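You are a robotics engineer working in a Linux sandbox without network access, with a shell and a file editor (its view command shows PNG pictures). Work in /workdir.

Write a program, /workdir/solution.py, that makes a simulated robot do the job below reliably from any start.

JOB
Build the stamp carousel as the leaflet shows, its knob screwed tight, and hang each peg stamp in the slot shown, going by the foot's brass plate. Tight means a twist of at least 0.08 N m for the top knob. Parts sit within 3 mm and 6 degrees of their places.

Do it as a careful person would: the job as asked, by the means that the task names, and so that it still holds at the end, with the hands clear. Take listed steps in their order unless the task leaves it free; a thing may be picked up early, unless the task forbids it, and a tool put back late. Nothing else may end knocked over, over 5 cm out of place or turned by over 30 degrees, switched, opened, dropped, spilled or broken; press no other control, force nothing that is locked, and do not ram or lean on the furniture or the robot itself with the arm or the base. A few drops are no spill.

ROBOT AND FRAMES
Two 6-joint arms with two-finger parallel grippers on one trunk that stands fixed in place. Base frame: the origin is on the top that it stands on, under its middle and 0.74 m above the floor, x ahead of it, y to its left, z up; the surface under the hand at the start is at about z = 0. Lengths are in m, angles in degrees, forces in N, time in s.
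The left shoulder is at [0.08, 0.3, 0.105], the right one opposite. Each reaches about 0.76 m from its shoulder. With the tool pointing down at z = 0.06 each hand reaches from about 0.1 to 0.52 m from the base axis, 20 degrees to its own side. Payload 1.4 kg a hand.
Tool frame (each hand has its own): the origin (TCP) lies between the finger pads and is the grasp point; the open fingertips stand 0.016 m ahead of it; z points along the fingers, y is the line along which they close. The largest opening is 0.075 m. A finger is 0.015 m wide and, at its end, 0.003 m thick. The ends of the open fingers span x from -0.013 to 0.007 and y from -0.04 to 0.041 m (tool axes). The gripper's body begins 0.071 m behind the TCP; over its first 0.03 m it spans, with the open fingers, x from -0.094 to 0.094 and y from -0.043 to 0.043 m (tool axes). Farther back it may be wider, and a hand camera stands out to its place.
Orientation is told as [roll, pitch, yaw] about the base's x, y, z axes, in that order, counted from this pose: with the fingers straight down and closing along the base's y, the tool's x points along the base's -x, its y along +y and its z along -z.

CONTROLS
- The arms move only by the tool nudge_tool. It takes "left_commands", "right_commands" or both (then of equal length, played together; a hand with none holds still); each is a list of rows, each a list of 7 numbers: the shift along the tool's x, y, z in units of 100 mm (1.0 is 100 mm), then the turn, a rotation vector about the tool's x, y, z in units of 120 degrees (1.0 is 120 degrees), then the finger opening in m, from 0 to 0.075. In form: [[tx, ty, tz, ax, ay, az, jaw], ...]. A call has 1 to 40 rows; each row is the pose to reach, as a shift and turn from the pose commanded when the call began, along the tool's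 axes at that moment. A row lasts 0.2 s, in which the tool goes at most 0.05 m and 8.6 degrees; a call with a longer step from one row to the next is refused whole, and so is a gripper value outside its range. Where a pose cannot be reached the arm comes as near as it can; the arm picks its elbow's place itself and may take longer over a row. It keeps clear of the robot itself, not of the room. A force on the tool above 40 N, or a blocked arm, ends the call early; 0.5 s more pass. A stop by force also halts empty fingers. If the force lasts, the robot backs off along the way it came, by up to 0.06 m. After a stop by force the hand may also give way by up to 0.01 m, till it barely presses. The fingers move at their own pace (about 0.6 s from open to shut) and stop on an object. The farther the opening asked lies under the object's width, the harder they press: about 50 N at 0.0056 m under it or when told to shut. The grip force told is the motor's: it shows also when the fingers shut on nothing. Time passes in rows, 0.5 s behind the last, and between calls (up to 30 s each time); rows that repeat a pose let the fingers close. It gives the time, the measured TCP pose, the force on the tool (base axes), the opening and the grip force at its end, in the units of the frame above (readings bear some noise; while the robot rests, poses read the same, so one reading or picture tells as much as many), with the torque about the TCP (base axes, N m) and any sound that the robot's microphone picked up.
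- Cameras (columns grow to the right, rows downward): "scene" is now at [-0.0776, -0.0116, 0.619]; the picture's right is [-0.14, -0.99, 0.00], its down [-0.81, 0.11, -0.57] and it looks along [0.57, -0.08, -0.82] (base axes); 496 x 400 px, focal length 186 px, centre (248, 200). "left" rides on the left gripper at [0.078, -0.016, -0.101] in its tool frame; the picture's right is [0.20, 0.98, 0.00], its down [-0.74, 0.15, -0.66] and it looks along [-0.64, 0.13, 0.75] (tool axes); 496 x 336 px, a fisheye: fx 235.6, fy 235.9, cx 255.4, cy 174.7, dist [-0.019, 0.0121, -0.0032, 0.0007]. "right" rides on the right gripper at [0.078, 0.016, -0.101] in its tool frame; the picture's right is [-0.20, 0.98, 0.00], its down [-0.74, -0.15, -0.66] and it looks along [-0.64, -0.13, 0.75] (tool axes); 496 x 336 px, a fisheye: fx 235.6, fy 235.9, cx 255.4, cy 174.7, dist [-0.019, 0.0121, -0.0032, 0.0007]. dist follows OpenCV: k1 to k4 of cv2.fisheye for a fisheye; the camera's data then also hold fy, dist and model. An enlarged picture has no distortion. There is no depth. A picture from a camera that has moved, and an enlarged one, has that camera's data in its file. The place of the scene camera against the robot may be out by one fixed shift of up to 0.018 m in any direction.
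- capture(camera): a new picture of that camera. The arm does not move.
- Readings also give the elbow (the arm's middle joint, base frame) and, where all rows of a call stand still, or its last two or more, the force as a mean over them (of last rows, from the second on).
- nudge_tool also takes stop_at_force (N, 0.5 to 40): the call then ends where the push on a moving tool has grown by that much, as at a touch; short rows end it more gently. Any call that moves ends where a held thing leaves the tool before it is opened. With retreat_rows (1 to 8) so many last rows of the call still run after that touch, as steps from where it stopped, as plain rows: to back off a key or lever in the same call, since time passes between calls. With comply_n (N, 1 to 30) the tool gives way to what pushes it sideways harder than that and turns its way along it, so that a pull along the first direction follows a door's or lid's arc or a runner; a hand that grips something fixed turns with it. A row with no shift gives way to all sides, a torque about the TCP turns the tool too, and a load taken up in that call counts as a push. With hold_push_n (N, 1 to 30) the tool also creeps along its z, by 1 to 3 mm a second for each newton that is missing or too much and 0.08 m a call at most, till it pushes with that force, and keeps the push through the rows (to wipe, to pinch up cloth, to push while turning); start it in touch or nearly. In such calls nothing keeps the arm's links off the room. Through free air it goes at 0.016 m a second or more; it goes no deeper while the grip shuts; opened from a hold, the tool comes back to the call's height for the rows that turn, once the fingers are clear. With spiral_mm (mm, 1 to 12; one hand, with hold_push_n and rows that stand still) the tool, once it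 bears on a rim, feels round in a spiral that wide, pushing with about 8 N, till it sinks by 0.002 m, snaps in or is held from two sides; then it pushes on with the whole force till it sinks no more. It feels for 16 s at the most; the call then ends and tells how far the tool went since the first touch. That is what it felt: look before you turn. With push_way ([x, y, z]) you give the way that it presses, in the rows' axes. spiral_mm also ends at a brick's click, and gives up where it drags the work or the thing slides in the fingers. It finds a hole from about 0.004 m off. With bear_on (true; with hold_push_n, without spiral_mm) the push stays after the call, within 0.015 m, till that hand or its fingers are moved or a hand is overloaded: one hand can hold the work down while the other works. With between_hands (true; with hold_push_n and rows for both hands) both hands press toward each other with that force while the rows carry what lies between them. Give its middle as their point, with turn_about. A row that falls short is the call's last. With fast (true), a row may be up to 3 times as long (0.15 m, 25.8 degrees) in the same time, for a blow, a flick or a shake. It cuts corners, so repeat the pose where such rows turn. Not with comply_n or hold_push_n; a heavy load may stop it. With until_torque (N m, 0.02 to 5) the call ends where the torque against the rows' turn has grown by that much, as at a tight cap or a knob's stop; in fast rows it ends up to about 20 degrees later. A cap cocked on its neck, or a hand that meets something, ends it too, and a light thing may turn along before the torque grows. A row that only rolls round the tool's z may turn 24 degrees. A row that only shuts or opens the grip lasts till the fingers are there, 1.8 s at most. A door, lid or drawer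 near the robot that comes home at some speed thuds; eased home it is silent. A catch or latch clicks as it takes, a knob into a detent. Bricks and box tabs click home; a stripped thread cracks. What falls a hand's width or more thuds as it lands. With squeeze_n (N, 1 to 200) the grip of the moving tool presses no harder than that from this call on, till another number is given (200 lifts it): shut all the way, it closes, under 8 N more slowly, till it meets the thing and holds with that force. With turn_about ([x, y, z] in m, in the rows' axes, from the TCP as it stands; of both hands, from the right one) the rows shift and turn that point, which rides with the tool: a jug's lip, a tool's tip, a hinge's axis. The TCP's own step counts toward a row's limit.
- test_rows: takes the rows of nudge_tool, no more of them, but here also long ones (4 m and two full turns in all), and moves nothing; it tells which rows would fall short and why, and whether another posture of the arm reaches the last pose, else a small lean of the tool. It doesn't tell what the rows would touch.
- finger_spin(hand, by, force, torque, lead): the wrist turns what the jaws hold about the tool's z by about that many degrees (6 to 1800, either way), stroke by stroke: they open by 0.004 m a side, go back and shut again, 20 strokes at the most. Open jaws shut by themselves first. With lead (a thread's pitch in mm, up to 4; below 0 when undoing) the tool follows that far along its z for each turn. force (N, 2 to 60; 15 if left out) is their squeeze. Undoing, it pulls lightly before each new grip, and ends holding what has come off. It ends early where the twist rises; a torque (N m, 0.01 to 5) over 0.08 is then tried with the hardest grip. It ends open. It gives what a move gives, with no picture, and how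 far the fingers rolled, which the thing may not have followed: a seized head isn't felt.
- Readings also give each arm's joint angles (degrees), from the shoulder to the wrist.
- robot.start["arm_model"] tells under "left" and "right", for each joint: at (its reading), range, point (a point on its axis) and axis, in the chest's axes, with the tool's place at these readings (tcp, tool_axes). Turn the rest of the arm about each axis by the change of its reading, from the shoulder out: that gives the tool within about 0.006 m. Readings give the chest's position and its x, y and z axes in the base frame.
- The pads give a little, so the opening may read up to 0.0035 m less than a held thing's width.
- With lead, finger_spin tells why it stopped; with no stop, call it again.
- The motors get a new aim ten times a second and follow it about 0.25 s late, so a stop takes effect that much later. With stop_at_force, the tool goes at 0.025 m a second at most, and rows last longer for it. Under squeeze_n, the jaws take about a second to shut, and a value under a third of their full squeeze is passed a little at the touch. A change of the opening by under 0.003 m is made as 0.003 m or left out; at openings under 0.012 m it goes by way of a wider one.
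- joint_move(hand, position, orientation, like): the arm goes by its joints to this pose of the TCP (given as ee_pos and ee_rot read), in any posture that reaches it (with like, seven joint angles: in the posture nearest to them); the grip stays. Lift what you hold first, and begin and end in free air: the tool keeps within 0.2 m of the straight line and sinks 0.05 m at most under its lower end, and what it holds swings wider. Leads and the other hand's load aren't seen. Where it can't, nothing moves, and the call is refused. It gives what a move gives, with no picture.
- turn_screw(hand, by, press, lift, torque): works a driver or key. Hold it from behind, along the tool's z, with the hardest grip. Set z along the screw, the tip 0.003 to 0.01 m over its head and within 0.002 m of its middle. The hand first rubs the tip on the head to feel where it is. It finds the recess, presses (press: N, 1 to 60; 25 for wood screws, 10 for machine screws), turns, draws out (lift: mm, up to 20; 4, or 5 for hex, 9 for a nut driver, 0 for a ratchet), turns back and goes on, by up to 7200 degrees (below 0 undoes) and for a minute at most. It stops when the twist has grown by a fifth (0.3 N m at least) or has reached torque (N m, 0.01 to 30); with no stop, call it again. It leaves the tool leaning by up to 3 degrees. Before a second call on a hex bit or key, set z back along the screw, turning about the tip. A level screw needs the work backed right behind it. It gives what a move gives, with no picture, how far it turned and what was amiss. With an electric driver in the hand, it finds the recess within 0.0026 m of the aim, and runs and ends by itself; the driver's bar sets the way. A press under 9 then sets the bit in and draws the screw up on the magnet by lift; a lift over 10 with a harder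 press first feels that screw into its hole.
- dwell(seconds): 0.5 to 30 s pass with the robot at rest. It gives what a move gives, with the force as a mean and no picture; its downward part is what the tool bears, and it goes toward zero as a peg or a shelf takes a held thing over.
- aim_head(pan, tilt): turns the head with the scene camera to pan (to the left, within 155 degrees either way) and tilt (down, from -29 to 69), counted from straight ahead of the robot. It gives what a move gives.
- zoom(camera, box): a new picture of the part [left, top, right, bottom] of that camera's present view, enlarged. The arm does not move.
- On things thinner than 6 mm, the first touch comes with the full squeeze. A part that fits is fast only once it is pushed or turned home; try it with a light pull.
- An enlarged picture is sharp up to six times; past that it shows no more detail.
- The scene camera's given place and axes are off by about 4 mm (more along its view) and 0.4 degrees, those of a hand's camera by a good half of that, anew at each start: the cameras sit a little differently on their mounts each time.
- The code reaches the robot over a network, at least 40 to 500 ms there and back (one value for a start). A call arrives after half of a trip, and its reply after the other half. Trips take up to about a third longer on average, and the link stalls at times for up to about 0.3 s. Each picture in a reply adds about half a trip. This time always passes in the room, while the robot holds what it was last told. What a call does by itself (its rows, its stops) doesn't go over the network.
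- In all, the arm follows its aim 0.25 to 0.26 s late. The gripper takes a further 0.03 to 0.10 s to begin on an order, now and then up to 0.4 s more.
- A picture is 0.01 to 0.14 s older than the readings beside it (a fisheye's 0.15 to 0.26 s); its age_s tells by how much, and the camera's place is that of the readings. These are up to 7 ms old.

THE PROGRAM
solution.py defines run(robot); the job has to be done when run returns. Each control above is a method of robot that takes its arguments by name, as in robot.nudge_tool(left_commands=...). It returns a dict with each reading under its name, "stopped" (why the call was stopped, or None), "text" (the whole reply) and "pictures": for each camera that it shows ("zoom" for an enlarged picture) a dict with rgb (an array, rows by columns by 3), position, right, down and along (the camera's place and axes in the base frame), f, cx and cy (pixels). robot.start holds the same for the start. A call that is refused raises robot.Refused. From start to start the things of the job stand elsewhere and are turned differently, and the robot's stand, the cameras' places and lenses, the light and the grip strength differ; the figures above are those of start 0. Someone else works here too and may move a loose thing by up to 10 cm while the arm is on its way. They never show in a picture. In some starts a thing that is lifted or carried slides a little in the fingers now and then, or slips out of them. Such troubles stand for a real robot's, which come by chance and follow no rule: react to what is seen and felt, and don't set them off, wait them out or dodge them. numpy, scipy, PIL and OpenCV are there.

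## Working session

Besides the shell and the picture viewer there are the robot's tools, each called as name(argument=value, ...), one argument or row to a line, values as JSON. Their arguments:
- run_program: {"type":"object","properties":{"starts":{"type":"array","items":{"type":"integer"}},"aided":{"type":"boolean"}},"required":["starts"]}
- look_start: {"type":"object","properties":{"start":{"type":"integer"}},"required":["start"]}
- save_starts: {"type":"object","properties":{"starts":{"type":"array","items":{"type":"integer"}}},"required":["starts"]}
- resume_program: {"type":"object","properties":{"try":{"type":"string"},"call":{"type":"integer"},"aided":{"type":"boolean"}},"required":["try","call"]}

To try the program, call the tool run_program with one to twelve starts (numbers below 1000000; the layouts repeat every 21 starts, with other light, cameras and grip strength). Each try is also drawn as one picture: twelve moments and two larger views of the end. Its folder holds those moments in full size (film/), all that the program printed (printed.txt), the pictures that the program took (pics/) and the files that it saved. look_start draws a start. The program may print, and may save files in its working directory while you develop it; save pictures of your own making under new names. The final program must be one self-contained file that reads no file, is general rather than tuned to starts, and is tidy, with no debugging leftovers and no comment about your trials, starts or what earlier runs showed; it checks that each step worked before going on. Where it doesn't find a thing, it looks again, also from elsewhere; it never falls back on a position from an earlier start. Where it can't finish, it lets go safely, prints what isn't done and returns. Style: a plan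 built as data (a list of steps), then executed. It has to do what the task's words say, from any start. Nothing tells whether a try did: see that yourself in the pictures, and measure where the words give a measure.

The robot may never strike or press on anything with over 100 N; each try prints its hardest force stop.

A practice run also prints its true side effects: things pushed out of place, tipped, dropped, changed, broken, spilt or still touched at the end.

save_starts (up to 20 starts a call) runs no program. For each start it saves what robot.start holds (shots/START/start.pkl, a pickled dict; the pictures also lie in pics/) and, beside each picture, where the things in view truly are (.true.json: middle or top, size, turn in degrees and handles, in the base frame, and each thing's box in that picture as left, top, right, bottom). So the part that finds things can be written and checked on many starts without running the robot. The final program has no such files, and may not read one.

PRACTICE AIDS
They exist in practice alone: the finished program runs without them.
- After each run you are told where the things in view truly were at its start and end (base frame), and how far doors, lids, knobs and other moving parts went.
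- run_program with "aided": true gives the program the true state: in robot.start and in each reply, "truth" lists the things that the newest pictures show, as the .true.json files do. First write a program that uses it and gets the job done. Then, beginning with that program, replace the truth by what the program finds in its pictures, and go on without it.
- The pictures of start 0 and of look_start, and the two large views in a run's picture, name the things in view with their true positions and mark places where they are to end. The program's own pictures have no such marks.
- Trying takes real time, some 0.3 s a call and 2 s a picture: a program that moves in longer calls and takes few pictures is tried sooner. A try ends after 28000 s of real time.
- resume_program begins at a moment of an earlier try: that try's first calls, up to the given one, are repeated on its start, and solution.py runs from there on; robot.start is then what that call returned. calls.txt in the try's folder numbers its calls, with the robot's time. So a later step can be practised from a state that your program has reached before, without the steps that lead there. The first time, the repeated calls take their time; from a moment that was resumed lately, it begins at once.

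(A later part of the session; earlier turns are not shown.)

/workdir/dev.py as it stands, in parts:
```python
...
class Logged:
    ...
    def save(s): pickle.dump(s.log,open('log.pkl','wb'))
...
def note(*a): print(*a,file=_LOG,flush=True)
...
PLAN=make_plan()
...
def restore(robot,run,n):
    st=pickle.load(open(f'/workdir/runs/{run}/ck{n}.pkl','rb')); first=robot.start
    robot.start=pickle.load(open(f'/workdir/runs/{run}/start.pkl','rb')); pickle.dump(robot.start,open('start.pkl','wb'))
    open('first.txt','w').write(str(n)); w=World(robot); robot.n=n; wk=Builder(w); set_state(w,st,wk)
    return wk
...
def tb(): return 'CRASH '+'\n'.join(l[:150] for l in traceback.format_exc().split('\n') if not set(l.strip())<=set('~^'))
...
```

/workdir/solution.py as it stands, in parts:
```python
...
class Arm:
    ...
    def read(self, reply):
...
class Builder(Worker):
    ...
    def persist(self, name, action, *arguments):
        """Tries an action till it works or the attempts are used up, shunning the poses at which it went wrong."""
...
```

```bash
cd /workdir && cat src/m_*.py
```

```text
# ---------------------------------------------------------------- handling the parts

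SQUEEZE = 25
SLOT_LIFT, THREAD_PITCH = 6.5 * MM, 1 * MM
# The twist at which a stroke of the knob ends, well over the 0.08 N m that count as tight.
TWIST = 0.15
# Doubt (mm, degrees) of a part's place in the fingers, and of a stamp's in its slot.
HELD, HUNG = (0.9, 0.4, 0.9, 0.8, 1.5, 0.8), (1.2, 1.2, 0.3, 1.5, 1.5, 0)


class Worker(Looker):
    """Takes and fits the parts. Each way of fitting has a second half that tells how the part sits, as `peer` does."""

    # -- taking and putting down

    def hover(self, arm, tool, opening):
        """Brings one open hand to a pose, with the other out of the way unless it holds something out, and looks round."""
        if not self.load(self.other(arm)):
            self.park(self.other(arm))
        self.travel(arm, tool, opening)
        self.look(arm)

    def reach_round(self, part, grip, spin, opening):
        """Puts the open fingers round a part where it rests or is held out."""
        world, arm = self.world, grip.arm

        def goal(up):
            return grip.tool(world.pose(part), spin).shifted(up * (world.pose(part).axis if part.held else UP))

        height = 0.03 if part.mounted else grip.hover if part.loose else HOVER
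        self.hover(arm, goal(height), opening)
        arm.way_back = [goal(height)]
        self.glide(arm, goal(height - 0.006), goal(0.016))
        seen = self.peer(arm, part, world.pose(part)(part.middle * UP), 0.075)
        if part.loose and not seen:
            world.lose(part)
        if not part.known or seen is False:
            raise Trouble(f'{part.name} is not under the hand')
        self.glide(arm, goal(0), pace=0.008)
        self.settle(arm, goal(0), 1.2 * MM)
        if part.kind == 'collar' and part.loose and grip.from_above:
            self.glide(arm, goal(-3 * MM), pace=0.003)

    def shut_on(self, part, grip):
        self.set_jaw(grip.arm, 0.0, squeeze_n=SQUEEZE)
        if abs(grip.arm.opening - grip.width + 1 * MM) > 3 * MM:
            if part.loose:
                self.world.lose(part)
            raise Trouble(f'{part.name} is not in the fingers')

    def grasp(self, part, grip, spin, opening):
        """Closes the fingers on a part, which centres it between them."""
        self.reach_round(part, grip, spin, opening)
        self.shut_on(part, grip)
        held = grip.arm.pose.inverse() @ self.world.pose(part) @ Pose(grip.pivot * UP)
        centred = Pose(held.p * [1, 0, 1], turn_onto(held.axis, held.axis * [1, 0, 1]) @ held.R)
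        self.world.put(part, grip.arm, centred @ Pose(-grip.pivot * UP), HELD, grip.pivot)

    def take(self, part, pick):
        """Takes a part off the table."""
        arm = pick.grip.arm
        self.grasp(part, pick.grip, pick.spin, pick.grip.wide)
        lifts = [0.003 * UP, pick.way_out + 0.003 * UP] * int(pick.way_out.any()) + [pick.way_out + HOVER * UP]
        arm.way_back = [arm.pose.shifted(lifts[-1])]
        self.glide(arm, *[arm.pose.shifted(lift) for lift in lifts])

    def grip_on(self, part):
        """The grip in which a part is held."""
        return Grip(part.parent, part, self.world.local(part).inverse(), part.parent.opening + 1 * MM)

    def grip_at(self, part, seat):
        """The easiest grip and turn for a part that is on its seat."""
        choice = choose_turn(seat, [grip_from_above(arm, part, tilt * DEG) for arm in self.arms for tilt in seat.tilts])
        if not choice:
            raise Trouble(f'{part.name} is out of reach')
        return choice

    def watch_hold(self, part, point, sure):
        """Measures how the part sits in the fingers, and what lies round the point. Unless `sure`, an unclear sight will do."""
        world, arm = self.world, part.parent
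        world.unsettle(part, 0.6, 0.05, 0.6, 0.2, 1, 0.2)
        if part.keyed:
            world.measure(world.capture(arm.name))
        seen = self.peer(arm, part, point)
        if seen or seen is None and not sure:
            return True
        world.unsettle(part, 4, 0.3, 4, 1, 10, 1)
        world.measure(world.capture(arm.name))
        return bool(self.peer(arm, part, point))

    def check_hold(self, part, point, sure=True):
        if not self.watch_hold(part, point, sure):
            raise Trouble(f'{part.name} is not seen in the fingers')

    def goal(self, part, parent, place, turn):
        """The tool's pose that brings the held part to a place on the parent."""
        return self.world.pose(parent) @ place @ Pose(R=rot_z(turn)) @ self.world.local(part).inverse()

    def let_go(self, grip, rise):
        """Opens the fingers and lifts the hand."""
        self.set_jaw(grip.arm, grip.ajar)
        grip.arm.way_back = [grip.arm.pose.shifted(rise * UP)]
        self.back_out(grip.arm)

    def nudge_foot(self, amount):
        """Notes that a touch may have moved the foot by so many millimetres and degrees."""
        self.world.unsettle(self.world.foot, amount, amount, 0, 0, 0, amount)

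    def off_seat(self, part, seat):
        return norm(self.world.local(part)(part.pivot * UP) - seat.home(part.pivot * UP))

    def put_down(self, part, seat, grip, turn):
        """Sets a part on the table."""
        world, arm = self.world, grip.arm

        def goal(up):
            return self.goal(part, None, seat.home.shifted(up * UP), turn)

        self.travel(arm, goal(FLIGHT_FLOOR))
        self.look(arm)
        self.watch_hold(part, world.pose(part)(part.middle * UP), True)
        arm.way_back = [goal(FLIGHT_FLOOR)]
        self.glide(arm, goal(0.01))
        self.glide(arm, goal(-2 * MM), pace=0.004)
        world.lay(part, seat.home @ Pose(R=rot_z(turn)), 2, 3)
        self.let_go(grip, grip.hover)
        self.look(arm)

    def pass_over(self, part, seat):
        """Passes a part that was picked up toppled to the other hand. Tells whether there was a way to."""
        world, held = self.world, self.grip_on(part)
        choice = OtherHand(world, part, seat).choose(held)
        if choice:
            pose, grip, spin = choice
            self.park(grip.arm)
            self.travel(held.arm, held.tool(pose, 0))
            self.watch_hold(part, world.pose(part)(part.middle * UP), True)
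            world.unsettle(part, 1.5, 1.5, 1.5, 1, 1, 1)
            self.grasp(part, grip, spin, grip.wide)
            world.unsettle(part, 1, 0, 1, 1, 2, 1)
            self.set_jaw(held.arm, held.ajar)
            self.back_out(grip.arm)
            self.park(held.arm)
        return bool(choice)

    # -- the spindle

    def bring_to_spindle(self, part, turn):
        """Brings a part just over the spindle's top."""
        self.travel(part.parent, self.goal(part, self.world.foot, Pose((SPINDLE_TOP + 0.016) * UP), turn))
        self.look(part.parent)
        self.check_hold(part, self.world.pose(self.world.foot)((SPINDLE_TOP + 0.004) * UP))
        self.glide(part.parent, self.goal(part, self.world.foot, Pose((SPINDLE_TOP + 0.005) * UP), turn))

    def lower_on_spindle(self, part, turn, start, end, slack, pace):
        """Lines a part up with the spindle at one height and lowers it toward another, till it stays behind by less than `slack`."""
        world, arm = self.world, part.parent

        def goal(height):
            return self.goal(part, world.foot, Pose(height * UP), turn)

        for _ in range(4):
            arm.way_back = [goal(SPINDLE_TOP + 0.016)]
            self.nudge_foot(0.2)
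            self.check_hold(part, world.pose(world.foot)((start + 0.004) * UP), sure=False)
            self.settle(arm, goal(start), vec(0.6, 0.6, 2) * MM)
            if self.glide(arm, goal(end), pace=pace) < slack:
                return
            self.glide(arm, goal(start))
        raise Trouble(f'{part.name} does not go onto the spindle')

    def thread(self, part, seat, grip, turn):
        """Slides a collar, sleeve or wheel down the spindle."""
        world, arm, lowest = self.world, grip.arm, seat.lowest(grip)
        self.bring_to_spindle(part, turn)
        stages = np.maximum(SPINDLE_TOP + vec(5, -7, -22) * MM, lowest)
        for start, end in zip(stages, stages[1:]):
            self.lower_on_spindle(part, turn, start, end, 3 * MM, 0.004)
        if lowest < stages[-1] - 4 * MM and self.glide(arm, self.goal(part, world.foot, Pose(lowest * UP), turn), pace=0.008) > 4 * MM:
            raise Trouble(f'{part.name} sticks on the spindle')
        self.nudge_foot(0.6)
        world.put(part, world.foot, seat.home, (0.5, 0.5, 1, 0.5, 0.5, 3 * part.keyed))
        self.let_go(grip, max(0.02, SPINDLE_TOP + 0.03 - arm.pose.p[2]))

    def confirm_threaded(self, part, seat, arm):
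        self.world.measure(self.world.capture(arm.name))
        seen = self.peer(arm, part, self.world.pose(part)(part.middle * UP))
        return seen and bool(self.off_seat(part, seat) < 2.8 * MM)

    # -- the slots

    def check_slot(self, part, seat, sure):
        self.world.unsettle(seat.parent, 0.1, 0.1, 0, 0.2, 0.2, 0.3)
        self.check_hold(part, self.world.pose(part)((seat.neck - 0.006) * UP), sure)

    def hang(self, part, seat, grip, turn):
        """Slides a stamp into its slot and lets it down on its head."""
        arm, mouth = grip.arm, seat.rim + 3 * MM

        def goal(out, up=SLOT_LIFT):
            return self.goal(part, seat.parent, seat.at(out, up), turn)

        self.travel(arm, goal(seat.entry, HOVER))
        self.look(arm)
        self.check_slot(part, seat, sure=True)
        arm.way_back = [goal(seat.entry, HOVER)]
        self.glide(arm, goal(seat.entry, HOVER - 0.006), goal(seat.entry), goal(mouth))
        for _ in range(4):
            arm.way_back = [goal(seat.entry), goal(seat.entry, HOVER)]
            self.check_slot(part, seat, sure=False)
            self.settle(arm, goal(mouth), vec(2, 0.55, 2.5) * MM, seat.axes)
            if self.glide(arm, goal(seat.rim - 8 * MM), pace=0.004) < 3 * MM:
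                return self.lodge(part, seat, grip, turn)
            self.glide(arm, goal(mouth))
        raise Trouble(f'{part.name} does not go into its slot')

    def lodge(self, part, seat, grip, turn):
        """Takes a stamp along its slot till it meets the end, turns the wheel square to the foot with it, and leaves it hanging."""
        world, arm, wheel = self.world, grip.arm, seat.parent

        def goal(out, up=4.5 * MM):
            return self.goal(part, wheel, seat.at(out, up), turn)

        arm.way_back = [goal(seat.entry, SLOT_LIFT), goal(seat.entry, HOVER)]
        for beyond in vec(4.5, 8.5, 12.5) * MM:
            self.glide(arm, goal(-beyond), pace=0.004)
            end = (arm.pose.p - goal(0).p) @ seat.axes[:, 0]
            if end + beyond > 2.3 * MM:
                break
        if end > 6 * MM:
            raise Trouble(f'{part.name} sticks in its slot')
        wheel.rest = Pose(R=rot_z(-np.clip(azimuth(world.local(wheel).R[:, 0]), -4 * DEG, 4 * DEG))) @ wheel.rest
        self.glide(arm, goal(end, 0.3 * MM), pace=0.003)
        self.nudge_foot(0.4)
        world.unsettle(wheel, 0.2, 0.2, 0, 0.8, 0.8, 1.5)
        world.put(part, wheel, seat.home, HUNG, seat.neck)
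        self.let_go(grip, HOVER)

    def confirm_hung(self, part, seat, arm):
        """Looks how the stamp hangs, and takes it to the slot's end if it hangs short of that."""
        world = self.world
        sighting = world.zoom(arm.name, world.pose(part)(seat.neck * UP), 0.085)
        seen = world.measure(sighting).get(part.name)
        for out in vec(5, 10, 15) * MM:
            if not seen:
                with world.supposing():
                    world.put(part, seat.parent, seat.at(out, 0), HUNG, seat.neck)
                    tally, pose = world.fit_alone(sighting, part)
                if tally.likeness > 0.7 and tally.found > 15:
                    world.put(part, seat.parent, pose, HUNG, seat.neck)
                    seen = True
        if not seen or self.off_seat(part, seat) < 2 * MM:
            return seen
        grip, turn = self.grip_at(part, seat)
        self.grasp(part, grip, turn, grip.ajar)
        self.glide(grip.arm, grip.arm.pose.shifted(4 * MM * UP), pace=0.003)
        self.lodge(part, seat, grip, 0.0)
        return None

    # -- the knob

    def twist(self, grip, pose, turn, by, pace=0.012):
        """Turns the gripped knob clockwise. Tells whether the twist rose to its limit."""
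        aims = self.aims_along(grip.arm, [grip.arc(pose, turn, turn - by)], pace)
        stopped = self.play(grip.arm, aims, until_torque=TWIST)
        if stopped and 'torque' not in stopped:
            raise Trouble(stopped)
        return bool(stopped)

    def start_knob(self, part, seat, grip, turn):
        """Sets the knob on the stud and gives it the first turn under a light push."""
        world, pressed = self.world, SPINDLE_TOP - 7.5 * MM
        self.bring_to_spindle(part, turn)
        self.lower_on_spindle(part, turn, SPINDLE_TOP + 4 * MM, pressed, 7 * MM, 0.002)
        self.check_hold(part, world.pose(part).p, sure=False)
        place, grip = (world.pose(world.foot).inverse() @ world.pose(part)).p, self.grip_on(part)
        if place[2] > SPINDLE_TOP - 1.2 * MM or norm(place[:2]) > 2.5 * MM:
            raise Trouble('the knob has missed the stud')
        world.put(part, world.foot, Pose(place[2] * UP), (0.2, 0.2, 1, 0, 0, 0))
        self.twist(grip, world.pose(world.foot).shifted(pressed * UP), turn, STROKE)
        self.let_go(grip, 0.02)

    def tighten(self, part, seat, arm):
        """Screws the knob down stroke by stroke, till it is on its seat and a second, slow stroke meets the twist too."""
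        world, stops, snug = self.world, 0, False
        grip, turn = self.grip_at(part, seat)
        self.reach_round(part, grip, turn, grip.wide)
        for count in range(45):
            self.shut_on(part, grip)
            push = 4 * MM if world.local(part).p[2] > SPINDLE_TOP - 4.2 * MM else 1 * MM
            stopped = self.twist(grip, world.pose(part).shifted(-push * UP), turn, *((20 * DEG, 0.003) if snug else (STROKE,)))
            self.nudge_foot(1.5 if stopped else 0.3)
            if stopped and snug:
                self.let_go(grip, 0.03)
                return True
            self.set_jaw(grip.arm, grip.wide)
            self.follow(grip.arm, [grip.arc(world.pose(part), grip.spin_on(world.pose(part)), turn)])
            if not stopped and not snug:
                part.rest = part.rest.shifted(-THREAD_PITCH * STROKE / (2 * np.pi) * UP)
            if stopped or count % 3 == 2:
                world.unsettle(part, 0, 0, 0.7, 0, 0, 0)
                if self.peer(grip.arm, part, world.pose(part).p) is False:
                    return False
            snug, stops = stopped and self.off_seat(part, seat) < 2.7 * MM, stops + stopped
            if stops > 4:
                break
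        raise Trouble('the knob does not come tight on its seat')
```

```bash
cd /workdir && cat src/n_*.py dev.py lg.sh ed.py build.py
```

```text
# ---------------------------------------------------------------- the plan

# The ways of fitting a part: its kind of seat, the skill that fits it, and the skill that finishes and confirms it.
THREADING = SpindleSeat, Worker.thread, Worker.confirm_threaded
HANGING = SlotSeat, Worker.hang, Worker.confirm_hung
SCREWING = StudSeat, Worker.start_knob, Worker.tighten


class Job:
    """Any one of these parts is to go to a seat."""

    def __init__(self, name, choices, way, *place):
        self.name, self.choices, self.place = name, choices, place
        self.seat_kind, self.fit, self.finish = way
        self.part, self.looks, self.done = None, 0, False

    def seat(self, world, part):
        return self.seat_kind(world, part, *self.place)


def make_plan():
    """The leaflet's steps in their order. The jobs within one step may go in any order."""
    collars, sleeves = ('collar1', 'collar2'), ('sleeve1', 'sleeve2')
    return [
        [Job('the lower collar', collars, THREADING, 12 * MM)],
        [Job('the lower sleeve', sleeves, THREADING, 20 * MM)],
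        [Job('the large wheel', ['lwheel'], THREADING, 56 * MM)],
        [Job(f'the large {colour} stamp', [colour], HANGING, 'lwheel', slot) for slot, colour in enumerate(LARGE)],
        [Job('the upper sleeve', sleeves, THREADING, 74 * MM)],
        [Job('the small wheel', ['swheel'], THREADING, 110 * MM)],
        [Job(f'the small {colour} stamp', [colour], HANGING, 'swheel', slot) for slot, colour in enumerate(SMALL)],
        [Job('the upper collar', collars, THREADING, 128 * MM)],
        [Job('the knob', ['knob'], SCREWING, 136 * MM)],
    ]


class Builder(Worker):
    """Carries out the plan."""
    ATTEMPTS = 8

    def part_for(self, job):
        """The job's part: the one on its seat or in a hand, else the one on the table that is nearest to the foot."""
        if job.part and job.part.mounted and job.part.known:
            return job.part
        parts = [part for part in map(self.world.parts.get, job.choices) if part.known and not part.mounted]
        if not parts or not self.world.foot.known:
            raise Trouble('a part is not found')
        return min(parts, key=lambda part: (not part.held, self.from_foot(part)))

    def from_foot(self, part):
        return norm(self.world.pose(part).p - self.world.pose(self.world.foot).p)

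    def in_order(self, jobs):
        """The jobs that are not done, one by one: next is that whose part is nearest to the foot, of those whose seat is free."""
        def rank(job):
            try:
                part = self.part_for(job)
            except Trouble:
                return 2, 0
            return bool(job.seat(self.world, part).blockers()), self.from_foot(part)

        waiting = [job for job in jobs if not job.done]
        while waiting:
            yield waiting.pop(waiting.index(min(waiting, key=rank)))

    def spare_seats(self, part):
        """Places on the table for a part, each with its arm. It stays the way up that it is."""
        world, pose = self.world, self.world.pose(part)
        slope = -pose.axis @ part.parent.pose.axis if part.held else pose.axis[2]
        rest = Pose() if slope > 0.7 else on_its_side(part) if slope > -0.75 else on_its_head(part)
        for arm in [part.parent] if part.held else sorted(self.arms, key=lambda arm: norm(arm.shoulder - pose.p)):
            for place in spare_places(world, part, arm):
                yield arm, TableSeat(Space(world, [part]), Pose(place, rot_z(azimuth(place - arm.shoulder))) @ rest)

    def set_aside(self, part):
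        """Moves a part, or puts a held one down, to a roomy place."""
        for arm, seat in list(self.spare_seats(part)):
            if not part.held:
                pick = choose_pick(self.world, part, seat, [arm])
                if not pick:
                    continue
                self.take(part, pick)
            choice = choose_turn(seat, [self.grip_on(part)])
            if choice:
                return self.put_down(part, seat, *choice)
        raise Trouble(f'there is no way to set {part.name} aside')

    def empty_hands(self, but=None):
        for part in filter(None, map(self.load, self.arms)):
            if part is not but:
                self.set_aside(part)

    def make_room(self, plan):
        """Goes through the plan in thought, and sets aside the parts that the growing carousel would shut in."""
        world, shut_in = self.world, []
        self.empty_hands()
        with world.supposing():
            for job in (job for step in plan for job in self.in_order(step)):
                part = self.part_for(job)
                seat = job.seat(world, part)
                if world.parts['lwheel'].mounted and self.from_foot(part) < 0.18:
                    pick = choose_pick(world, part, seat, self.arms)
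                    if not pick or pick.crowding > 8:
                        shut_in.append(part)
                world.put(part, seat.parent, seat.home, np.zeros(6))
        for part in shut_in:
            self.set_aside(part)

    def pick_for(self, job, part):
        world, seat = self.world, job.seat(self.world, part)
        return choose_pick(world, part, seat if upright(world.pose(part)) else OtherHand(world, part, seat), self.arms)

    def fetch(self, job, part):
        """Frees the job's seat and takes its part."""
        world = self.world
        while job.seat(world, part).blockers():
            self.set_aside(job.seat(world, part).blockers()[0])
        pick = self.pick_for(job, part)
        if pick and (part.name == 'lwheel' or part.last_place is not None and not part.keyed):
            self.hover(pick.grip.arm, pick.grip.tool(world.pose(part), pick.spin).shifted(0.07 * UP), pick.grip.wide)
            self.examine(pick.grip.arm, part)
            pick = self.pick_for(job, part)
        if not pick:
            self.set_aside(part)
            raise Trouble(f'{part.name} was hard to reach')
        self.take(part, pick)

    def mount(self, job, part):
        """Brings the job's part to its seat. Returns the arm that did it."""
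        if not part.held:
            self.fetch(job, part)
        seat = job.seat(self.world, part)
        ready = not seat.blockers() and (self.grip_on(part).from_above or self.pass_over(part, seat))
        choice = ready and choose_turn(seat, [self.grip_on(part)])
        if not choice:
            self.set_aside(part)
            raise Trouble(f'{part.name} needs another grip')
        job.part, job.looks = part, 0
        job.fit(self, part, seat, *choice)
        return choice[0].arm

    def revisit(self, job, part):
        """Brings a hand over a part that is on its seat. Returns that arm."""
        seat = job.seat(self.world, part)
        grip, turn = self.grip_at(part, seat)
        self.hover(grip.arm, grip.tool(seat.over, turn), grip.ajar)
        return grip.arm

    def attempt(self, job):
        """Fits the job's part and makes sure of it. A part that went home by feel, and that two looks do not refute, counts."""
        world, part = self.world, self.part_for(job)
        self.empty_hands(but=part)
        arm = self.revisit(job, part) if part.mounted else self.mount(job, part)
        seat = job.seat(world, part)
        seen, job.looks = job.finish(self, part, seat, arm), job.looks + 1
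        if seen is False:
            if not part.keyed:
                self.seek_fallen(part)
            raise Trouble(f'{part.name} is not seen on its seat')
        if seen is None and job.looks < 2:
            raise Trouble(f'{part.name} needs a second look')
        job.done = True

    def seek_fallen(self, part):
        """Looks on the table for a part that was not seen on its seat. If it is not there, the seat has to be looked at again."""
        place = part.parent, self.world.local(part), HUNG, part.pivot
        self.world.lose(part)
        try:
            self.recover()
        finally:
            if not part.known:
                self.world.put(part, *place)

    def recover(self):
        """Brings the hands into free air and looks for missing parts."""
        for arm in self.arms:
            self.back_out(arm)
        if self.world.unknown():
            self.survey()

    def persist(self, name, action, *arguments):
        """Tries an action till it works or the attempts are used up, shunning the poses at which it went wrong."""
        self.steady = set()
        for arm in self.arms:
            arm.target, arm.mishaps = None, []
        for attempt in range(self.ATTEMPTS):
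            try:
                if attempt:
                    self.recover()
                return action(*arguments)
            except Trouble as trouble:
                print(f'{name}: {trouble}')
                for arm in self.arms:
                    arm.target, arm.mishaps = None, arm.mishaps + [arm.target] * bool(arm.target)

    def inspect(self, jobs):
        """Looks at the carousel from the head, and reopens the jobs whose stamps seem to have left their seats."""
        world = self.world
        self.park_both()
        seen = world.measure(world.zoom('scene', world.pose(world.foot)(SPINDLE_TOP / 2 * UP), 0.22))
        for job in jobs:
            if job.done and job.seat_kind is SlotSeat and (seen.get(job.part.name) is False or self.off_seat(job.part, job.seat(world, job.part)) > 2.5 * MM):
                job.done = False

    def complete(self, jobs):
        """Works through the jobs, inspects them and mends what is amiss. Tells whether all are done."""
        for job in self.in_order(jobs):
            self.persist(job.name, self.attempt, job)
        if len(jobs) > 1:
            self.persist('the inspection', self.inspect, jobs)
            for job in self.in_order(jobs):
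                self.persist(job.name, self.attempt, job)
        return all(job.done for job in jobs)

    def wind_up(self):
        self.recover()
        self.empty_hands()
        self.park_both()

    def build(self, plan):
        jobs = [job for step in plan for job in step]
        self.persist('finding the parts', self.get_ready)
        self.persist('making room', self.make_room, plan)
        for step in plan + [jobs]:
            if not self.complete(step):
                break
        self.persist('clearing the hands', self.wind_up)
        undone = [job.name for job in jobs if not job.done]
        print('Not done: ' + ', '.join(undone) if undone else 'The carousel is built.')


def run(robot):
    Builder(World(robot)).build(make_plan())

# ======== dev helpers
import pickle, time, os, traceback
class Logged:
    def __init__(s, robot):
        s.robot=robot; s.start=robot.start; s.Refused=robot.Refused; s.log=[]; s.n=0
    def __getattr__(s, name):
        f=getattr(s.robot,name)
        def g(**kw):
            t=time.time(); s.n+=1
            r=f(**kw)
            k={a:b for a,b in r.items() if a not in('pictures',)}
            k['pictures']={c:{a:b for a,b in p.items() if a!='rgb'} for c,p in r.get('pictures',{}).items()}
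            s.log.append((name,kw,k,time.time()-t))
            return r
        return g
    def save(s): pickle.dump(s.log,open('log.pkl','wb'))
OFFLINE=os.path.basename(os.getcwd())=='workdir'; SNAP=True
_LOG=open('/dev/null' if OFFLINE else 'dev.txt','w')
def note(*a): print(*a,file=_LOG,flush=True)
np.set_printoptions(precision=1,suppress=True,linewidth=200)
_U=np.repeat([1e3,57.3],3)
def _overlay(w,s):
    view=s.view; im=(255*(view.rgb[:,:,::-1]/255.)**0.7).astype('u1'); x=w.belief.x
    for o in outlines(view,w.camera(s.camera,view,x)[0],{k:b[:2] for k,b in w.bodies(s.camera,x).items()}):
        if o.piece.material=='robot' or o.piece.kind=='rim': continue
        for p in o.uv[o.free]: cv2.circle(im,tuple(np.round(p*8).astype(int)),5,(0,255,0),-1,cv2.LINE_AA,3)
    return im
_measure=World.measure
def _m(w,s,*a,**k):
    if k.get('aligned') or OFFLINE: return _measure(w,s,*a,**k)
    os.makedirs('m',exist_ok=True); n=w.robot.n
    if SNAP: st=state_of(w); st['P']=st['P']; st['camera']=s.camera; st['names']=a[0] if a else None; pickle.dump(st,open(f'm/{n:04d}.pkl','wb'))
    before=w.frames(w.belief.x); v=_measure(w,s,*a,**k); after=w.frames(w.belief.x)
    cv2.imwrite(f'm/{n:04d}.jpg',_overlay(w,s))
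    t=f'{n} see {s.camera} {"zoom" if s.view.dist is None else "full"} n={sum(x.found for x in w.tallies.values()):.0f} low='+','.join(f'{k}:{x.share:.2f}/{x.count:.0f}'+'!'*(v.get(k)==False) for k,x in w.tallies.items() if x.share<0.65 and x.count>6)
    for a in w.arms.values():
        if a.name==s.camera: t+=f' dtool={before[a][0].twist_to(after[a][0])*_U}'
    for p in w.parts.values():
        if p.known and isinstance(p.parent,Arm):
            L=w.local(p); F=w.pose(w.foot).inverse()@w.pose(p); sp=w.tallies.get(p.name,Tally()); sp=sp.share,sp.count
            t+=f' held {p.name} {sp[0]:.2f}/{sp[1]:.0f} off={w.belief.x[w.belief.at[p.name]]*_U} onfoot={F.p*1e3} lean={F.axis[:2]*57.3}'+(f' yaw={azimuth(F.R[:,0])/DEG:.1f}' if p.keyed else '')
    note(t); return v
World.measure=_m
_play=Mover.play
def _r(m,arm,aims,**k):
    def log(stopped):
        r=[e for e in m.world.robot.log[-2:] if e[0]=='nudge_tool'][-1][2]
        note(f"{m.world.robot.n} move {arm.name} {len(aims)} t={r['clock']} at={arm.pose.p*1e3} miss={arm.reading.twist_to(aims[-1])*_U} w={arm.opening*1e3:.1f} F={r[arm.name+'_wrist_force']} T={r[arm.name+'_torque']}",r['stopped'] or '',r.get('sound') or r.get('sounds') or [l for l in r['text'].split('\n') if 'sound' in l or 'hear' in l] or '')
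    try: r=_play(m,arm,aims,**k)
    except Trouble: log(None); raise
    log(r); return r
Mover.play=_r
_print=print
def print(*a,**k):
    if 'file' not in k and not OFFLINE: note('PRINT',*a)
    _print(*a,**k)
_take=Worker.take
def _t(k,part,pick):
    note('=====',part.name,pick.grip.arm.name,'tilt %.0f spin %.0f cost %.1f/%.1f'%(pick.grip.tilt/DEG,pick.spin/DEG,pick.cost,pick.crowding),'at',k.world.pose(part).p*1e3,'out',pick.way_out*1e3); return _take(k,part,pick)
Worker.take=_t
_find=Finder.find; _best=Finder.best
def _b(f,part,rests):
    r=_best(f,part,rests); f.scores[part.name]=max(f.scores.get(part.name,0),r[0]); return r
def _f(f,parts):
    parts=list(parts); f.scores={}; _find(f,parts); w=f.world
    note('find',f.sighting.camera,' '.join(f"{p.name}:{f.scores[p.name]:.2f}"+(f'@{w.pose(p).p*1e3}{w.pose(p).axis}' if p.known and p.last_place is not None else '') for p in parts))
Finder.find=_f; Finder.best=_b
_do=Builder.persist
def _d(k,name,action,*args):
    t=time.time(); c=time.process_time(); n=k.world.robot.n; _do(k,name,action,*args); w=k.world
    job=args[0] if args and isinstance(args[0],Job) else None
    use='calls %d real %.0f cpu %.0f'%(w.robot.n-n,time.time()-t,time.process_time()-c)
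    if job and job.done:
        L=w.local(job.part); home=job.seat(w,job.part).home; v=Pose(job.part.pivot*UP); d=(home@v).inverse()@L@v
        W=w.parts['swheel' if w.parts['swheel'].mounted else 'lwheel']
        note('DONE',job.name,'off',d.p*1e3,rotvec(d.R)/DEG,'wheel',rotvec(w.local(W).R)/DEG if W.mounted else '',use)
    else: note('FAILED' if job else 'END',name,use)
    checkpoint(k,name)
Builder.persist=_d
_glide=Mover.glide
PLAN=make_plan()
def _pp(p): return p.p,p.R
def state_of(w,worker=None):
    return dict(x=w.belief.x.copy(),P=w.belief.P.astype('f8' if worker else 'f4'),white=w.white,fence=w.fence,n=w.robot.n,
        views={k:dict(v.__dict__,rgb=None,stated=(v.stated.p,v.stated.R)) for k,v in w.full_view.items()},
        parts={k:(p.parent.name if p.parent else None,(p.rest.p,p.rest.R) if p.rest is not None else None) for k,p in w.parts.items()},
        extra={k:{a:b for a,b in p.__dict__.items() if isinstance(b,(bool,int,float,str)) or a=='last_place'} for k,p in w.parts.items()},
        readings={k:(a.reading.p,a.reading.R,a.joints,a.opening) for k,a in w.arms.items()},
        commands={k:(_pp(a.command),a.droop.copy(),[_pp(p) for p in a.way_back]) for k,a in w.arms.items()},
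        jobs={j.name:j.part.name for s in PLAN for j in s if j.part},done={j.name:j.done for s in PLAN for j in s},
        arms={k:(a.lag,a.base_angle,a.mount.p,a.mount.R,a.jaw) for k,a in w.arms.items()})
def set_state(w,st,wk=None):
    w.belief.x,w.belief.P,w.white,w.fence=st['x'].copy(),st['P'].astype(float),st['white'],st['fence']
    for k,d in st['views'].items(): v=View.__new__(View); v.__dict__=dict(d,stated=Pose(*d['stated'])); w.full_view[k]=v
    for k,(par,rest) in st['parts'].items():
        p=w.parts[k]; p.parent=w.arms.get(par) or w.parts.get(par); p.rest=rest and Pose(*rest); p.__dict__.update(st.get('extra',{}).get(k,{}))
    for k,(lag,b,p,R,j) in st['arms'].items():
        a=w.arms[k]; a.lag,a.base_angle,a.mount,a.jaw=lag,b,Pose(p,R),j
        if 'readings' in st: r=st['readings'][k]; a.reading,a.joints,a.opening=Pose(r[0],r[1]),r[2],r[3]
        a.mishaps=[]
        if 'commands' in st: c=st['commands'][k]; a.command,a.droop,a.way_back=Pose(*c[0]),c[1].copy(),[Pose(*p) for p in c[2]]
    for s in PLAN:
        for j in s: j.part=w.parts.get(st.get('jobs',{}).get(j.name)); j.done=st.get('done',{}).get(j.name,bool(j.part and j.part.mounted)); j.looks=0
def checkpoint(worker,label):
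    w=worker.world; w.call('dwell',seconds=0.5)
    pickle.dump(state_of(w,worker),open(f'ck{w.robot.n}.pkl','wb')); note('CHECKPOINT',w.robot.n,label); w.robot.save()
def restore(robot,run,n):
    st=pickle.load(open(f'/workdir/runs/{run}/ck{n}.pkl','rb')); first=robot.start
    robot.start=pickle.load(open(f'/workdir/runs/{run}/start.pkl','rb')); pickle.dump(robot.start,open('start.pkl','wb'))
    open('first.txt','w').write(str(n)); w=World(robot); robot.n=n; wk=Builder(w); set_state(w,st,wk)
    return wk
def begin(robot):
    pickle.dump(dict(robot.start),open('start.pkl','wb')); return Builder(World(robot))
START=int(os.getcwd().split('start')[-1]) if 'start' in os.path.basename(os.getcwd()) else -1
def tb(): return 'CRASH '+'\n'.join(l[:150] for l in traceback.format_exc().split('\n') if not set(l.strip())<=set('~^'))
def run(robot):
    robot=Logged(robot)
    try: begin(robot).build(PLAN)
    except Exception: note(tb()); _print('CRASH')
    finally: robot.save()
def go_on(k):
    jobs=[j for s in PLAN for j in s]
    for step in PLAN+[jobs]:
        if not all(j.done for j in step) or step is jobs:
            if not k.complete(step): break
    k.persist('clearing the hands',k.wind_up); print([j.name for j in jobs if not j.done])
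#!/bin/bash
# lg.sh run from to
awk -v a=$2 -v b=$3 '/^[0-9]+ /{n=$1} n>=a && n<=b' runs/$1/dev.txt | sed 's/ T=\[[^]]*\]//; s/  */ /g; s/\[ /[/g' | cut -c1-${4:-210}
def sub(f,a,b,cnt=1):
    f=f if '/' in f or f.endswith('.py') else __import__('glob').glob(f'/workdir/src/{f}_*.py')[0]
    s=open(f).read(); assert s.count(a)>=1,(f,a); open(f,'w').write(s.replace(a,b,cnt))
import sys,glob
src=[open(f).read().strip('\n') for f in sorted(glob.glob('/workdir/src/*.py'))]
extra=[open(f).read() for f in sys.argv[1:]]
open('/workdir/solution.py','w').write('\n\n\n'.join(src+extra)+'\n')
```

```bash
cd /workdir && cat exp12.py; grep 'DONE\|FAILED\|END\|PRINT\|=====\|^find\|CHECK' runs/020_start2/dev.txt | cut -c1-200 | tail -50; cat t35.py; cat lib.py
```

```text
def run(robot):
    robot=Logged(robot)
    try:
        k=restore(robot,'018_start0',580); w=k.world; part=w.parts['knob']; foot=w.foot; arm=w.arms['left']
        c=w.pose(part).p; p0=arm.pose
        def goal(a): return Pose(c)@Pose(R=rot_z(-a*DEG))@Pose(-c)@p0
        for a in (0,1,2,3,4,5,6,8,10,12):
            k.play(arm,k.aims_along(arm,[[goal(a)]],0.01)+[]); r=w.call('dwell',seconds=1)
            w.belief.loosen('foot',table_doubt(foot,Pose(),0.5*MM,1*DEG)); k.peer(arm,part,w.pose(part).p,0.12)
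            note('A',a,'hand',-rotvec(arm.pose.R@p0.R.T)[2]/DEG,'T',r['left_torque'],'F',r['left_wrist_force'],'foot',azimuth(w.pose(foot).R[:,0])/DEG,r.get('sound'))
    except Exception: note(tb())
    finally: robot.save()
find scene purple:0.84@[143.7 138.7  15.5][-0.4  0.9 -0.1]
===== purple right tilt 127 spin 0 cost 5.1/5.1 at [143.7 138.7  15.5] out [0. 0. 0.]
PRINT the large purple stamp: purple is not under the hand
find scene purple:0.85@[143.7 138.6  15.5][-0.4  0.9 -0.1]
===== purple right tilt 117 spin 0 cost 9.6/9.6 at [143.7 138.6  15.5] out [0. 0. 0.]
PRINT the large purple stamp: purple is not under the hand
find scene purple:0.85@[143.7 138.6  15.5][-0.4  0.9 -0.1]
===== purple right tilt 127 spin 0 cost 14.4/14.4 at [143.7 138.6  15.5] out [0. 0. 0.]
PRINT the large purple stamp: purple is not under the hand
find scene purple:0.85@[143.7 138.5  15.5][-0.4  0.9 -0.1]
===== purple right tilt 117 spin 0 cost 18.9/18.9 at [143.7 138.5  15.5] out [0. 0. 0.]
PRINT the large purple stamp: purple was hard to reach
===== purple right tilt 89 spin 0 cost 3.5/1.8 at [ 315.7 -275.2   15.5] out [0. 0. 0.]
PRINT the large purple stamp: purple was hard to reach
===== purple right tilt 127 spin 0 cost 9.4/4.7 at [ 314.1 -282.5   15.5] out [0. 0. 0.]
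PRINT the large purple stamp: purple was hard to reach
FAILED the large purple stamp calls 111 real 120 cpu 18
CHECKPOINT 344 the large purple stamp
===== orange left tilt 30 spin 0 cost 9.0/0.0 at [377.4 267.3   0. ] out [0. 0. 0.]
DONE the large orange stamp off [-0.9 -0.2 -0.1] [-0.7  2.   0. ] wheel [-0.  -0.4  1.5] calls 20 real 28 cpu 2
CHECKPOINT 365 the large orange stamp
===== yellow left tilt 30 spin 10 cost 9.0/0.0 at [260.4 286.4   0. ] out [0. 0. 0.]
DONE the large yellow stamp off [-0.8 -0.4 -0.1] [-0.7  2.  -0. ] wheel [-0.6 -0.6  1.6] calls 19 real 26 cpu 2
CHECKPOINT 385 the large yellow stamp
===== pink left tilt 22 spin 0 cost 7.8/0.0 at [317.8 302.3   0. ] out [0. 0. 0.]
DONE the large pink stamp off [-0.  -0.4  0.1] [ 0.1 -0.  -0. ] wheel [-0.1 -0.3  0. ] calls 19 real 26 cpu 2
CHECKPOINT 405 the large pink stamp
END the inspection calls 2 real 2 cpu 0
CHECKPOINT 408 the inspection
===== purple right tilt 105 spin 0 cost 0.0/0.0 at [ 314.6 -281.    15.5] out [0. 0. 0.]
PRINT the large purple stamp: purple was hard to reach
===== purple right tilt 127 spin 0 cost 4.6/2.3 at [ 313.6 -281.6   15.5] out [0. 0. 0.]
PRINT the large purple stamp: purple was hard to reach
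===== purple right tilt 89 spin 0 cost 8.2/4.1 at [ 314.3 -282.3   15.5] out [0. 0. 0.]
PRINT the large purple stamp: purple was hard to reach
===== purple right tilt 127 spin 0 cost 15.5/7.8 at [ 313.9 -282.8   15.5] out [0. 0. 0.]
PRINT the large purple stamp: purple was hard to reach
===== purple right tilt 89 spin 0 cost 19.1/9.6 at [ 314.3 -282.    15.5] out [0. 0. 0.]
PRINT the large purple stamp: purple was hard to reach
===== purple right tilt 127 spin 0 cost 26.5/13.2 at [ 314.4 -282.1   15.5] out [0. 0. 0.]
PRINT the large purple stamp: purple was hard to reach
===== purple right tilt 89 spin 0 cost 30.2/15.1 at [ 314.1 -281.9   15.5] out [0. 0. 0.]
PRINT the large purple stamp: purple was hard to reach
===== purple right tilt 127 spin 0 cost 37.4/18.7 at [ 314.1 -281.8   15.5] out [0. 0. 0.]
PRINT the large purple stamp: purple was hard to reach
FAILED the large purple stamp calls 120 real 112 cpu 9
CHECKPOINT 529 the large purple stamp
END clearing the hands calls 1 real 1 cpu 0
CHECKPOINT 531 clearing the hands
PRINT Not done: the large purple stamp, the upper sleeve, the small wheel, the small white stamp, the small black stamp, the small grey stamp, the small brown stamp, the upper collar, the knob
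exec(open('lib.py').read())
# offline hand-over planning: run:ck:part:mode
run,n=sys.argv[1].split(':'); w=World(Replay(run)); set_state(w,pickle.load(open(f'runs/{run}/ck{n}.pkl','rb'))); k=Builder(w)
rng=np.random.default_rng(int(sys.argv[2]))
for a in sys.argv[3:]:
    name,mode=a.split(':'); part=w.parts[name]; job=[j for s in PLAN for j in s if name in j.choices and not j.done][0]
    with w.supposing():
        while True:
            pose=Pose([rng.uniform(.13,.5),rng.uniform(-.3,.3),0],rot_z(rng.uniform(0,6.3)))@(on_its_side(part) if mode=='s' else on_its_head(part))
            if Space(w,[part]).gaps(pose,skin_points(part))[1:].min()>0.001: break
        w.lay(part,pose,0,0); t=time.time(); pick=k.pick_for(job,part); t1=time.time()-t
        o=f'{name} at {pose(part.middle*UP)[:2]} az {azimuth(pose.axis)/DEG:.0f} foot {k.from_foot(part)*1e3:.0f}: '
        if not pick: print(o,'NO PICK %.0fs'%t1,'aside:',any(choose_pick(w,part,s,[a]) for a,s in k.spare_seats(part)),flush=True); continue
        g=pick.grip; H=OtherHand(w,part,job.seat(w,part)); M=list(H.meetings(g)); t=time.time(); c=H.choose(g)
        o+=f'{g.arm.name} tilt {g.tilt/DEG:.0f} at {g.pivot*1e3:.0f} cost {pick.cost:.1f}/{pick.crowding:.1f} {t1:.0f}s; {len(M)} meetings; {time.time()-t:.0f}s '
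        if c:
            X,r,spin=c; o+=f'p {X.p} axis {X.axis} taker tilt {r.tilt/DEG:.0f} spin {spin/DEG:.0f} q {g.arm.solve(g.tool(X,0))/DEG//1} {r.arm.solve(r.tool(X,spin))/DEG//1}'
        print(o,flush=True)
import os; os.environ['OMP_NUM_THREADS']='1'; os.environ['OPENBLAS_NUM_THREADS']='1'
import pickle,json,glob,sys,time
for f in sorted(glob.glob('/workdir/src/*.py')): exec(compile(open(f).read(),f,'exec'))
from mont import mont
exec(compile(open('/workdir/dev.py').read(),'dev.py','exec'))
np.set_printoptions(precision=2,suppress=True,linewidth=200)
U=np.repeat([1e3,57.3],3)
def truth(start):
    out={}
    for t in json.load(open(f'/workdir/shots/{start}/pics/000_scene.true.json'))['things']:
        n=t['name']; w=n.split()
        k='foot' if 'foot' in n else w[1] if 'collar' in n or 'sleeve' in n or 'stamp' in n else n[0]+'wheel'
        if k in('collar','sleeve'): k+='2' if k+'1' in out else '1'
        out[k]=Pose([t['centre'][0],t['centre'][1],0],rot_z((t['yaw']-90)*DEG))
    return out
class Replay:
    class Refused(Exception): pass
    def __init__(s,run):
        s.dir=f'/workdir/runs/{run}'; s.log=pickle.load(open(s.dir+'/log.pkl','rb')); s.n=0
        files=iter(sorted((f for f in glob.glob(s.dir+'/pics/*.png') if not os.path.basename(f).startswith('000_')),key=lambda f:int(os.path.basename(f).split('_')[0])))
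        s.first=int(open(s.dir+'/dev.txt').read().split()[0])-1 if 0 else 0
        s.files={(n+1,c):next(files,None) for n,e in enumerate(s.log) for c in e[2]['pictures']}
        f=s.dir+'/start.pkl'
        s.start=pickle.load(open(f if os.path.exists(f) else f'/workdir/shots/{run.split("start")[1]}/start.pkl','rb'))
    def reply(s,n):
        name,kw,r,_=s.log[n-1]; r=dict(r)
        r['pictures']={c:dict(p,rgb=cv2.imread(s.files[n,c])[:,:,::-1]) for c,p in r['pictures'].items()}
        return r
    def __getattr__(s,name):
        def g(**kw):
            s.n+=1; assert s.log[s.n-1][0]==name,(s.n,name,s.log[s.n-1][0]); return s.reply(s.n)
        return g
def overlay(w,s,scale=1,gamma=0.7,label=False):
    view=s.view; im=(255*(view.rgb[:,:,::-1]/255.)**gamma).astype('u1'); im=cv2.resize(im,None,fx=scale,fy=scale,interpolation=cv2.INTER_CUBIC)
    x=w.belief.x; seen=set()
    for o in outlines(view,w.camera(s.camera,view,x)[0],{k:b[:2] for k,b in w.bodies(s.camera,x).items()}):
        if o.piece.material=='robot' or o.piece.kind=='rim': continue
        for p in o.uv[o.free]: cv2.circle(im,tuple(np.round(((p+.5)*scale-.5)*8).astype(int)),6,(0,255,0),-1,cv2.LINE_AA,3)
        if label and o.name not in seen: cv2.putText(im,o.name,tuple((o.uv.max(0)*scale).astype(int)),0,0.5,(0,255,255),1); seen.add(o.name)
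    return im

def snapshot(run,n,_c={}):
    """World and sighting as they were just before the measure at call n."""
    if run not in _c: _c[run]=Replay(run)
    R=_c[run]; st=pickle.load(open(f'{R.dir}/m/{n:04d}.pkl','rb')); w=World(R); set_state(w,st)
    first=int(open(R.dir+'/first.txt').read()) if os.path.exists(R.dir+'/first.txt') else 0
    pic=list(R.reply(n-first)['pictures'].values())[0]
    return w,w.sighting(st['camera'],View(pic)),st['names']
def snaps(run): return sorted(int(os.path.basename(f)[:-4]) for f in glob.glob(f'/workdir/runs/{run}/m/*.pkl'))
def verdicts(w,s,names,scale=1,gamma=0.6):
    view=s.view; im=(255*(view.rgb[:,:,::-1]/255.)**gamma).astype('u1'); im=cv2.resize(im,None,fx=scale,fy=scale,interpolation=cv2.INTER_CUBIC)
    x=w.belief.x; cam,cs=w.camera(s.camera,view,x); B=w.bodies(s.camera,x); seen=outlines(view,cam,{k:b[:2] for k,b in B.items()})
    for name in names:
        ps=[o for o in seen if o.name==name and o.free.any()]
        if not ps: continue
        t=Trace(view,name,ps,cam,cs,*B[name][1:]); t.search(s.image,4); t.evidence(0*x,0)
        for p,f,a in zip(t.uv,t.support>0.15,t.alien): cv2.circle(im,tuple(np.round(((p+.5)*scale-.5)*8).astype(int)),9,(0,255,0) if f else (0,0,255) if a else (0,255,255),-1,cv2.LINE_AA,3)
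    return im
```

```bash
cd /workdir && cat > exp13.py <<'EOF'
def run(robot):
    robot=Logged(robot)
    try:
        k=restore(robot,'020_start2',408)
        k.ATTEMPTS=3
        job=[j for s in PLAN for j in s if 'purple' in j.name][0]
        k.persist(job.name,k.attempt,job)
    except Exception: note(tb())
    finally: robot.save()
EOF
python3 build.py dev.py exp13.py && python3 -c "import ast;ast.parse(open('solution.py').read())"
```

```text
(no output)
```

resume_program(
  try="020_start2",
  call=408,
)

```text
start 2: the program ran to its end; ended at 690 s after 44 calls; force stops 0; side effects: none; picture: runs/021_start2/film.png
truly, at the start (base frame, m): carousel foot middle [0.349, 0.012, 0.073], turned -84.0 degrees; brass collar middle [0.488, 0.283, 0.004], turned 179.0 degrees; spindle sleeve middle [0.485, 0.1, 0.018], turned 168.0 degrees; large slotted wheel middle [0.405, -0.22, 0.009], turned -91.0 degrees; spindle sleeve middle [0.441, 0.042, 0.018], turned -170.0 degrees; small slotted wheel middle [0.144, -0.004, 0.009], turned -114.0 degrees; brass collar middle [0.407, 0.212, 0.004], turned 171.0 degrees; large red peg stamp middle [0.223, 0.12, 0.027], turned -170.0 degrees; large orange peg stamp middle [0.378, 0.269, 0.027], turned 166.0 degrees; large yellow peg stamp middle [0.261, 0.288, 0.027], turned 149.0 degrees; large green peg stamp middle [0.329, 0.134, 0.027], turned -163.0 degrees; large teal peg stamp middle [0.278, 0.166, 0.027], turned -177.0 degrees; large blue peg stamp middle [0.319, 0.225, 0.027], turned 157.0 degrees; large purple peg stamp middle [0.159, 0.129, 0.027], turned -149.0 degrees; large pink peg stamp middle [0.319, 0.304, 0.027], turned 176.0 degrees; small white peg stamp middle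 [0.271, -0.231, 0.024], turned 159.0 degrees
truly, at the end (base frame, m): carousel foot middle [0.349, 0.012, 0.073], turned -84.0 degrees; brass collar middle [0.488, 0.283, 0.004], turned 179.0 degrees; spindle sleeve middle [0.485, 0.1, 0.018], turned 168.0 degrees; large slotted wheel middle [0.349, 0.012, 0.065], turned 6.0 degrees; small slotted wheel middle [0.144, -0.004, 0.009], turned -114.0 degrees; large red peg stamp middle [0.292, -0.02, 0.053], turned 149.0 degrees; large orange peg stamp middle [0.331, -0.051, 0.053], turned 67.0 degrees; large yellow peg stamp middle [0.38, -0.046, 0.053], turned 86.0 degrees; large green peg stamp middle [0.412, -0.007, 0.053], turned -139.0 degrees; large teal peg stamp middle [0.407, 0.043, 0.053], turned -149.0 degrees; large blue peg stamp middle [0.367, 0.074, 0.053], turned 71.0 degrees; large purple peg stamp middle [0.319, 0.069, 0.053], turned -66.0 degrees; large pink peg stamp middle [0.287, 0.031, 0.053], turned 160.0 degrees; small white peg stamp middle [0.271, -0.231, 0.024], turned 159.0 degrees; small black peg stamp middle [0.24, -0.305, 0.024], turned -148.0 degrees; small grey peg stamp middle [0.156, -0.236, 0.024], turned -171.0 degrees
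the large purple stamp: purple is not under the hand
```

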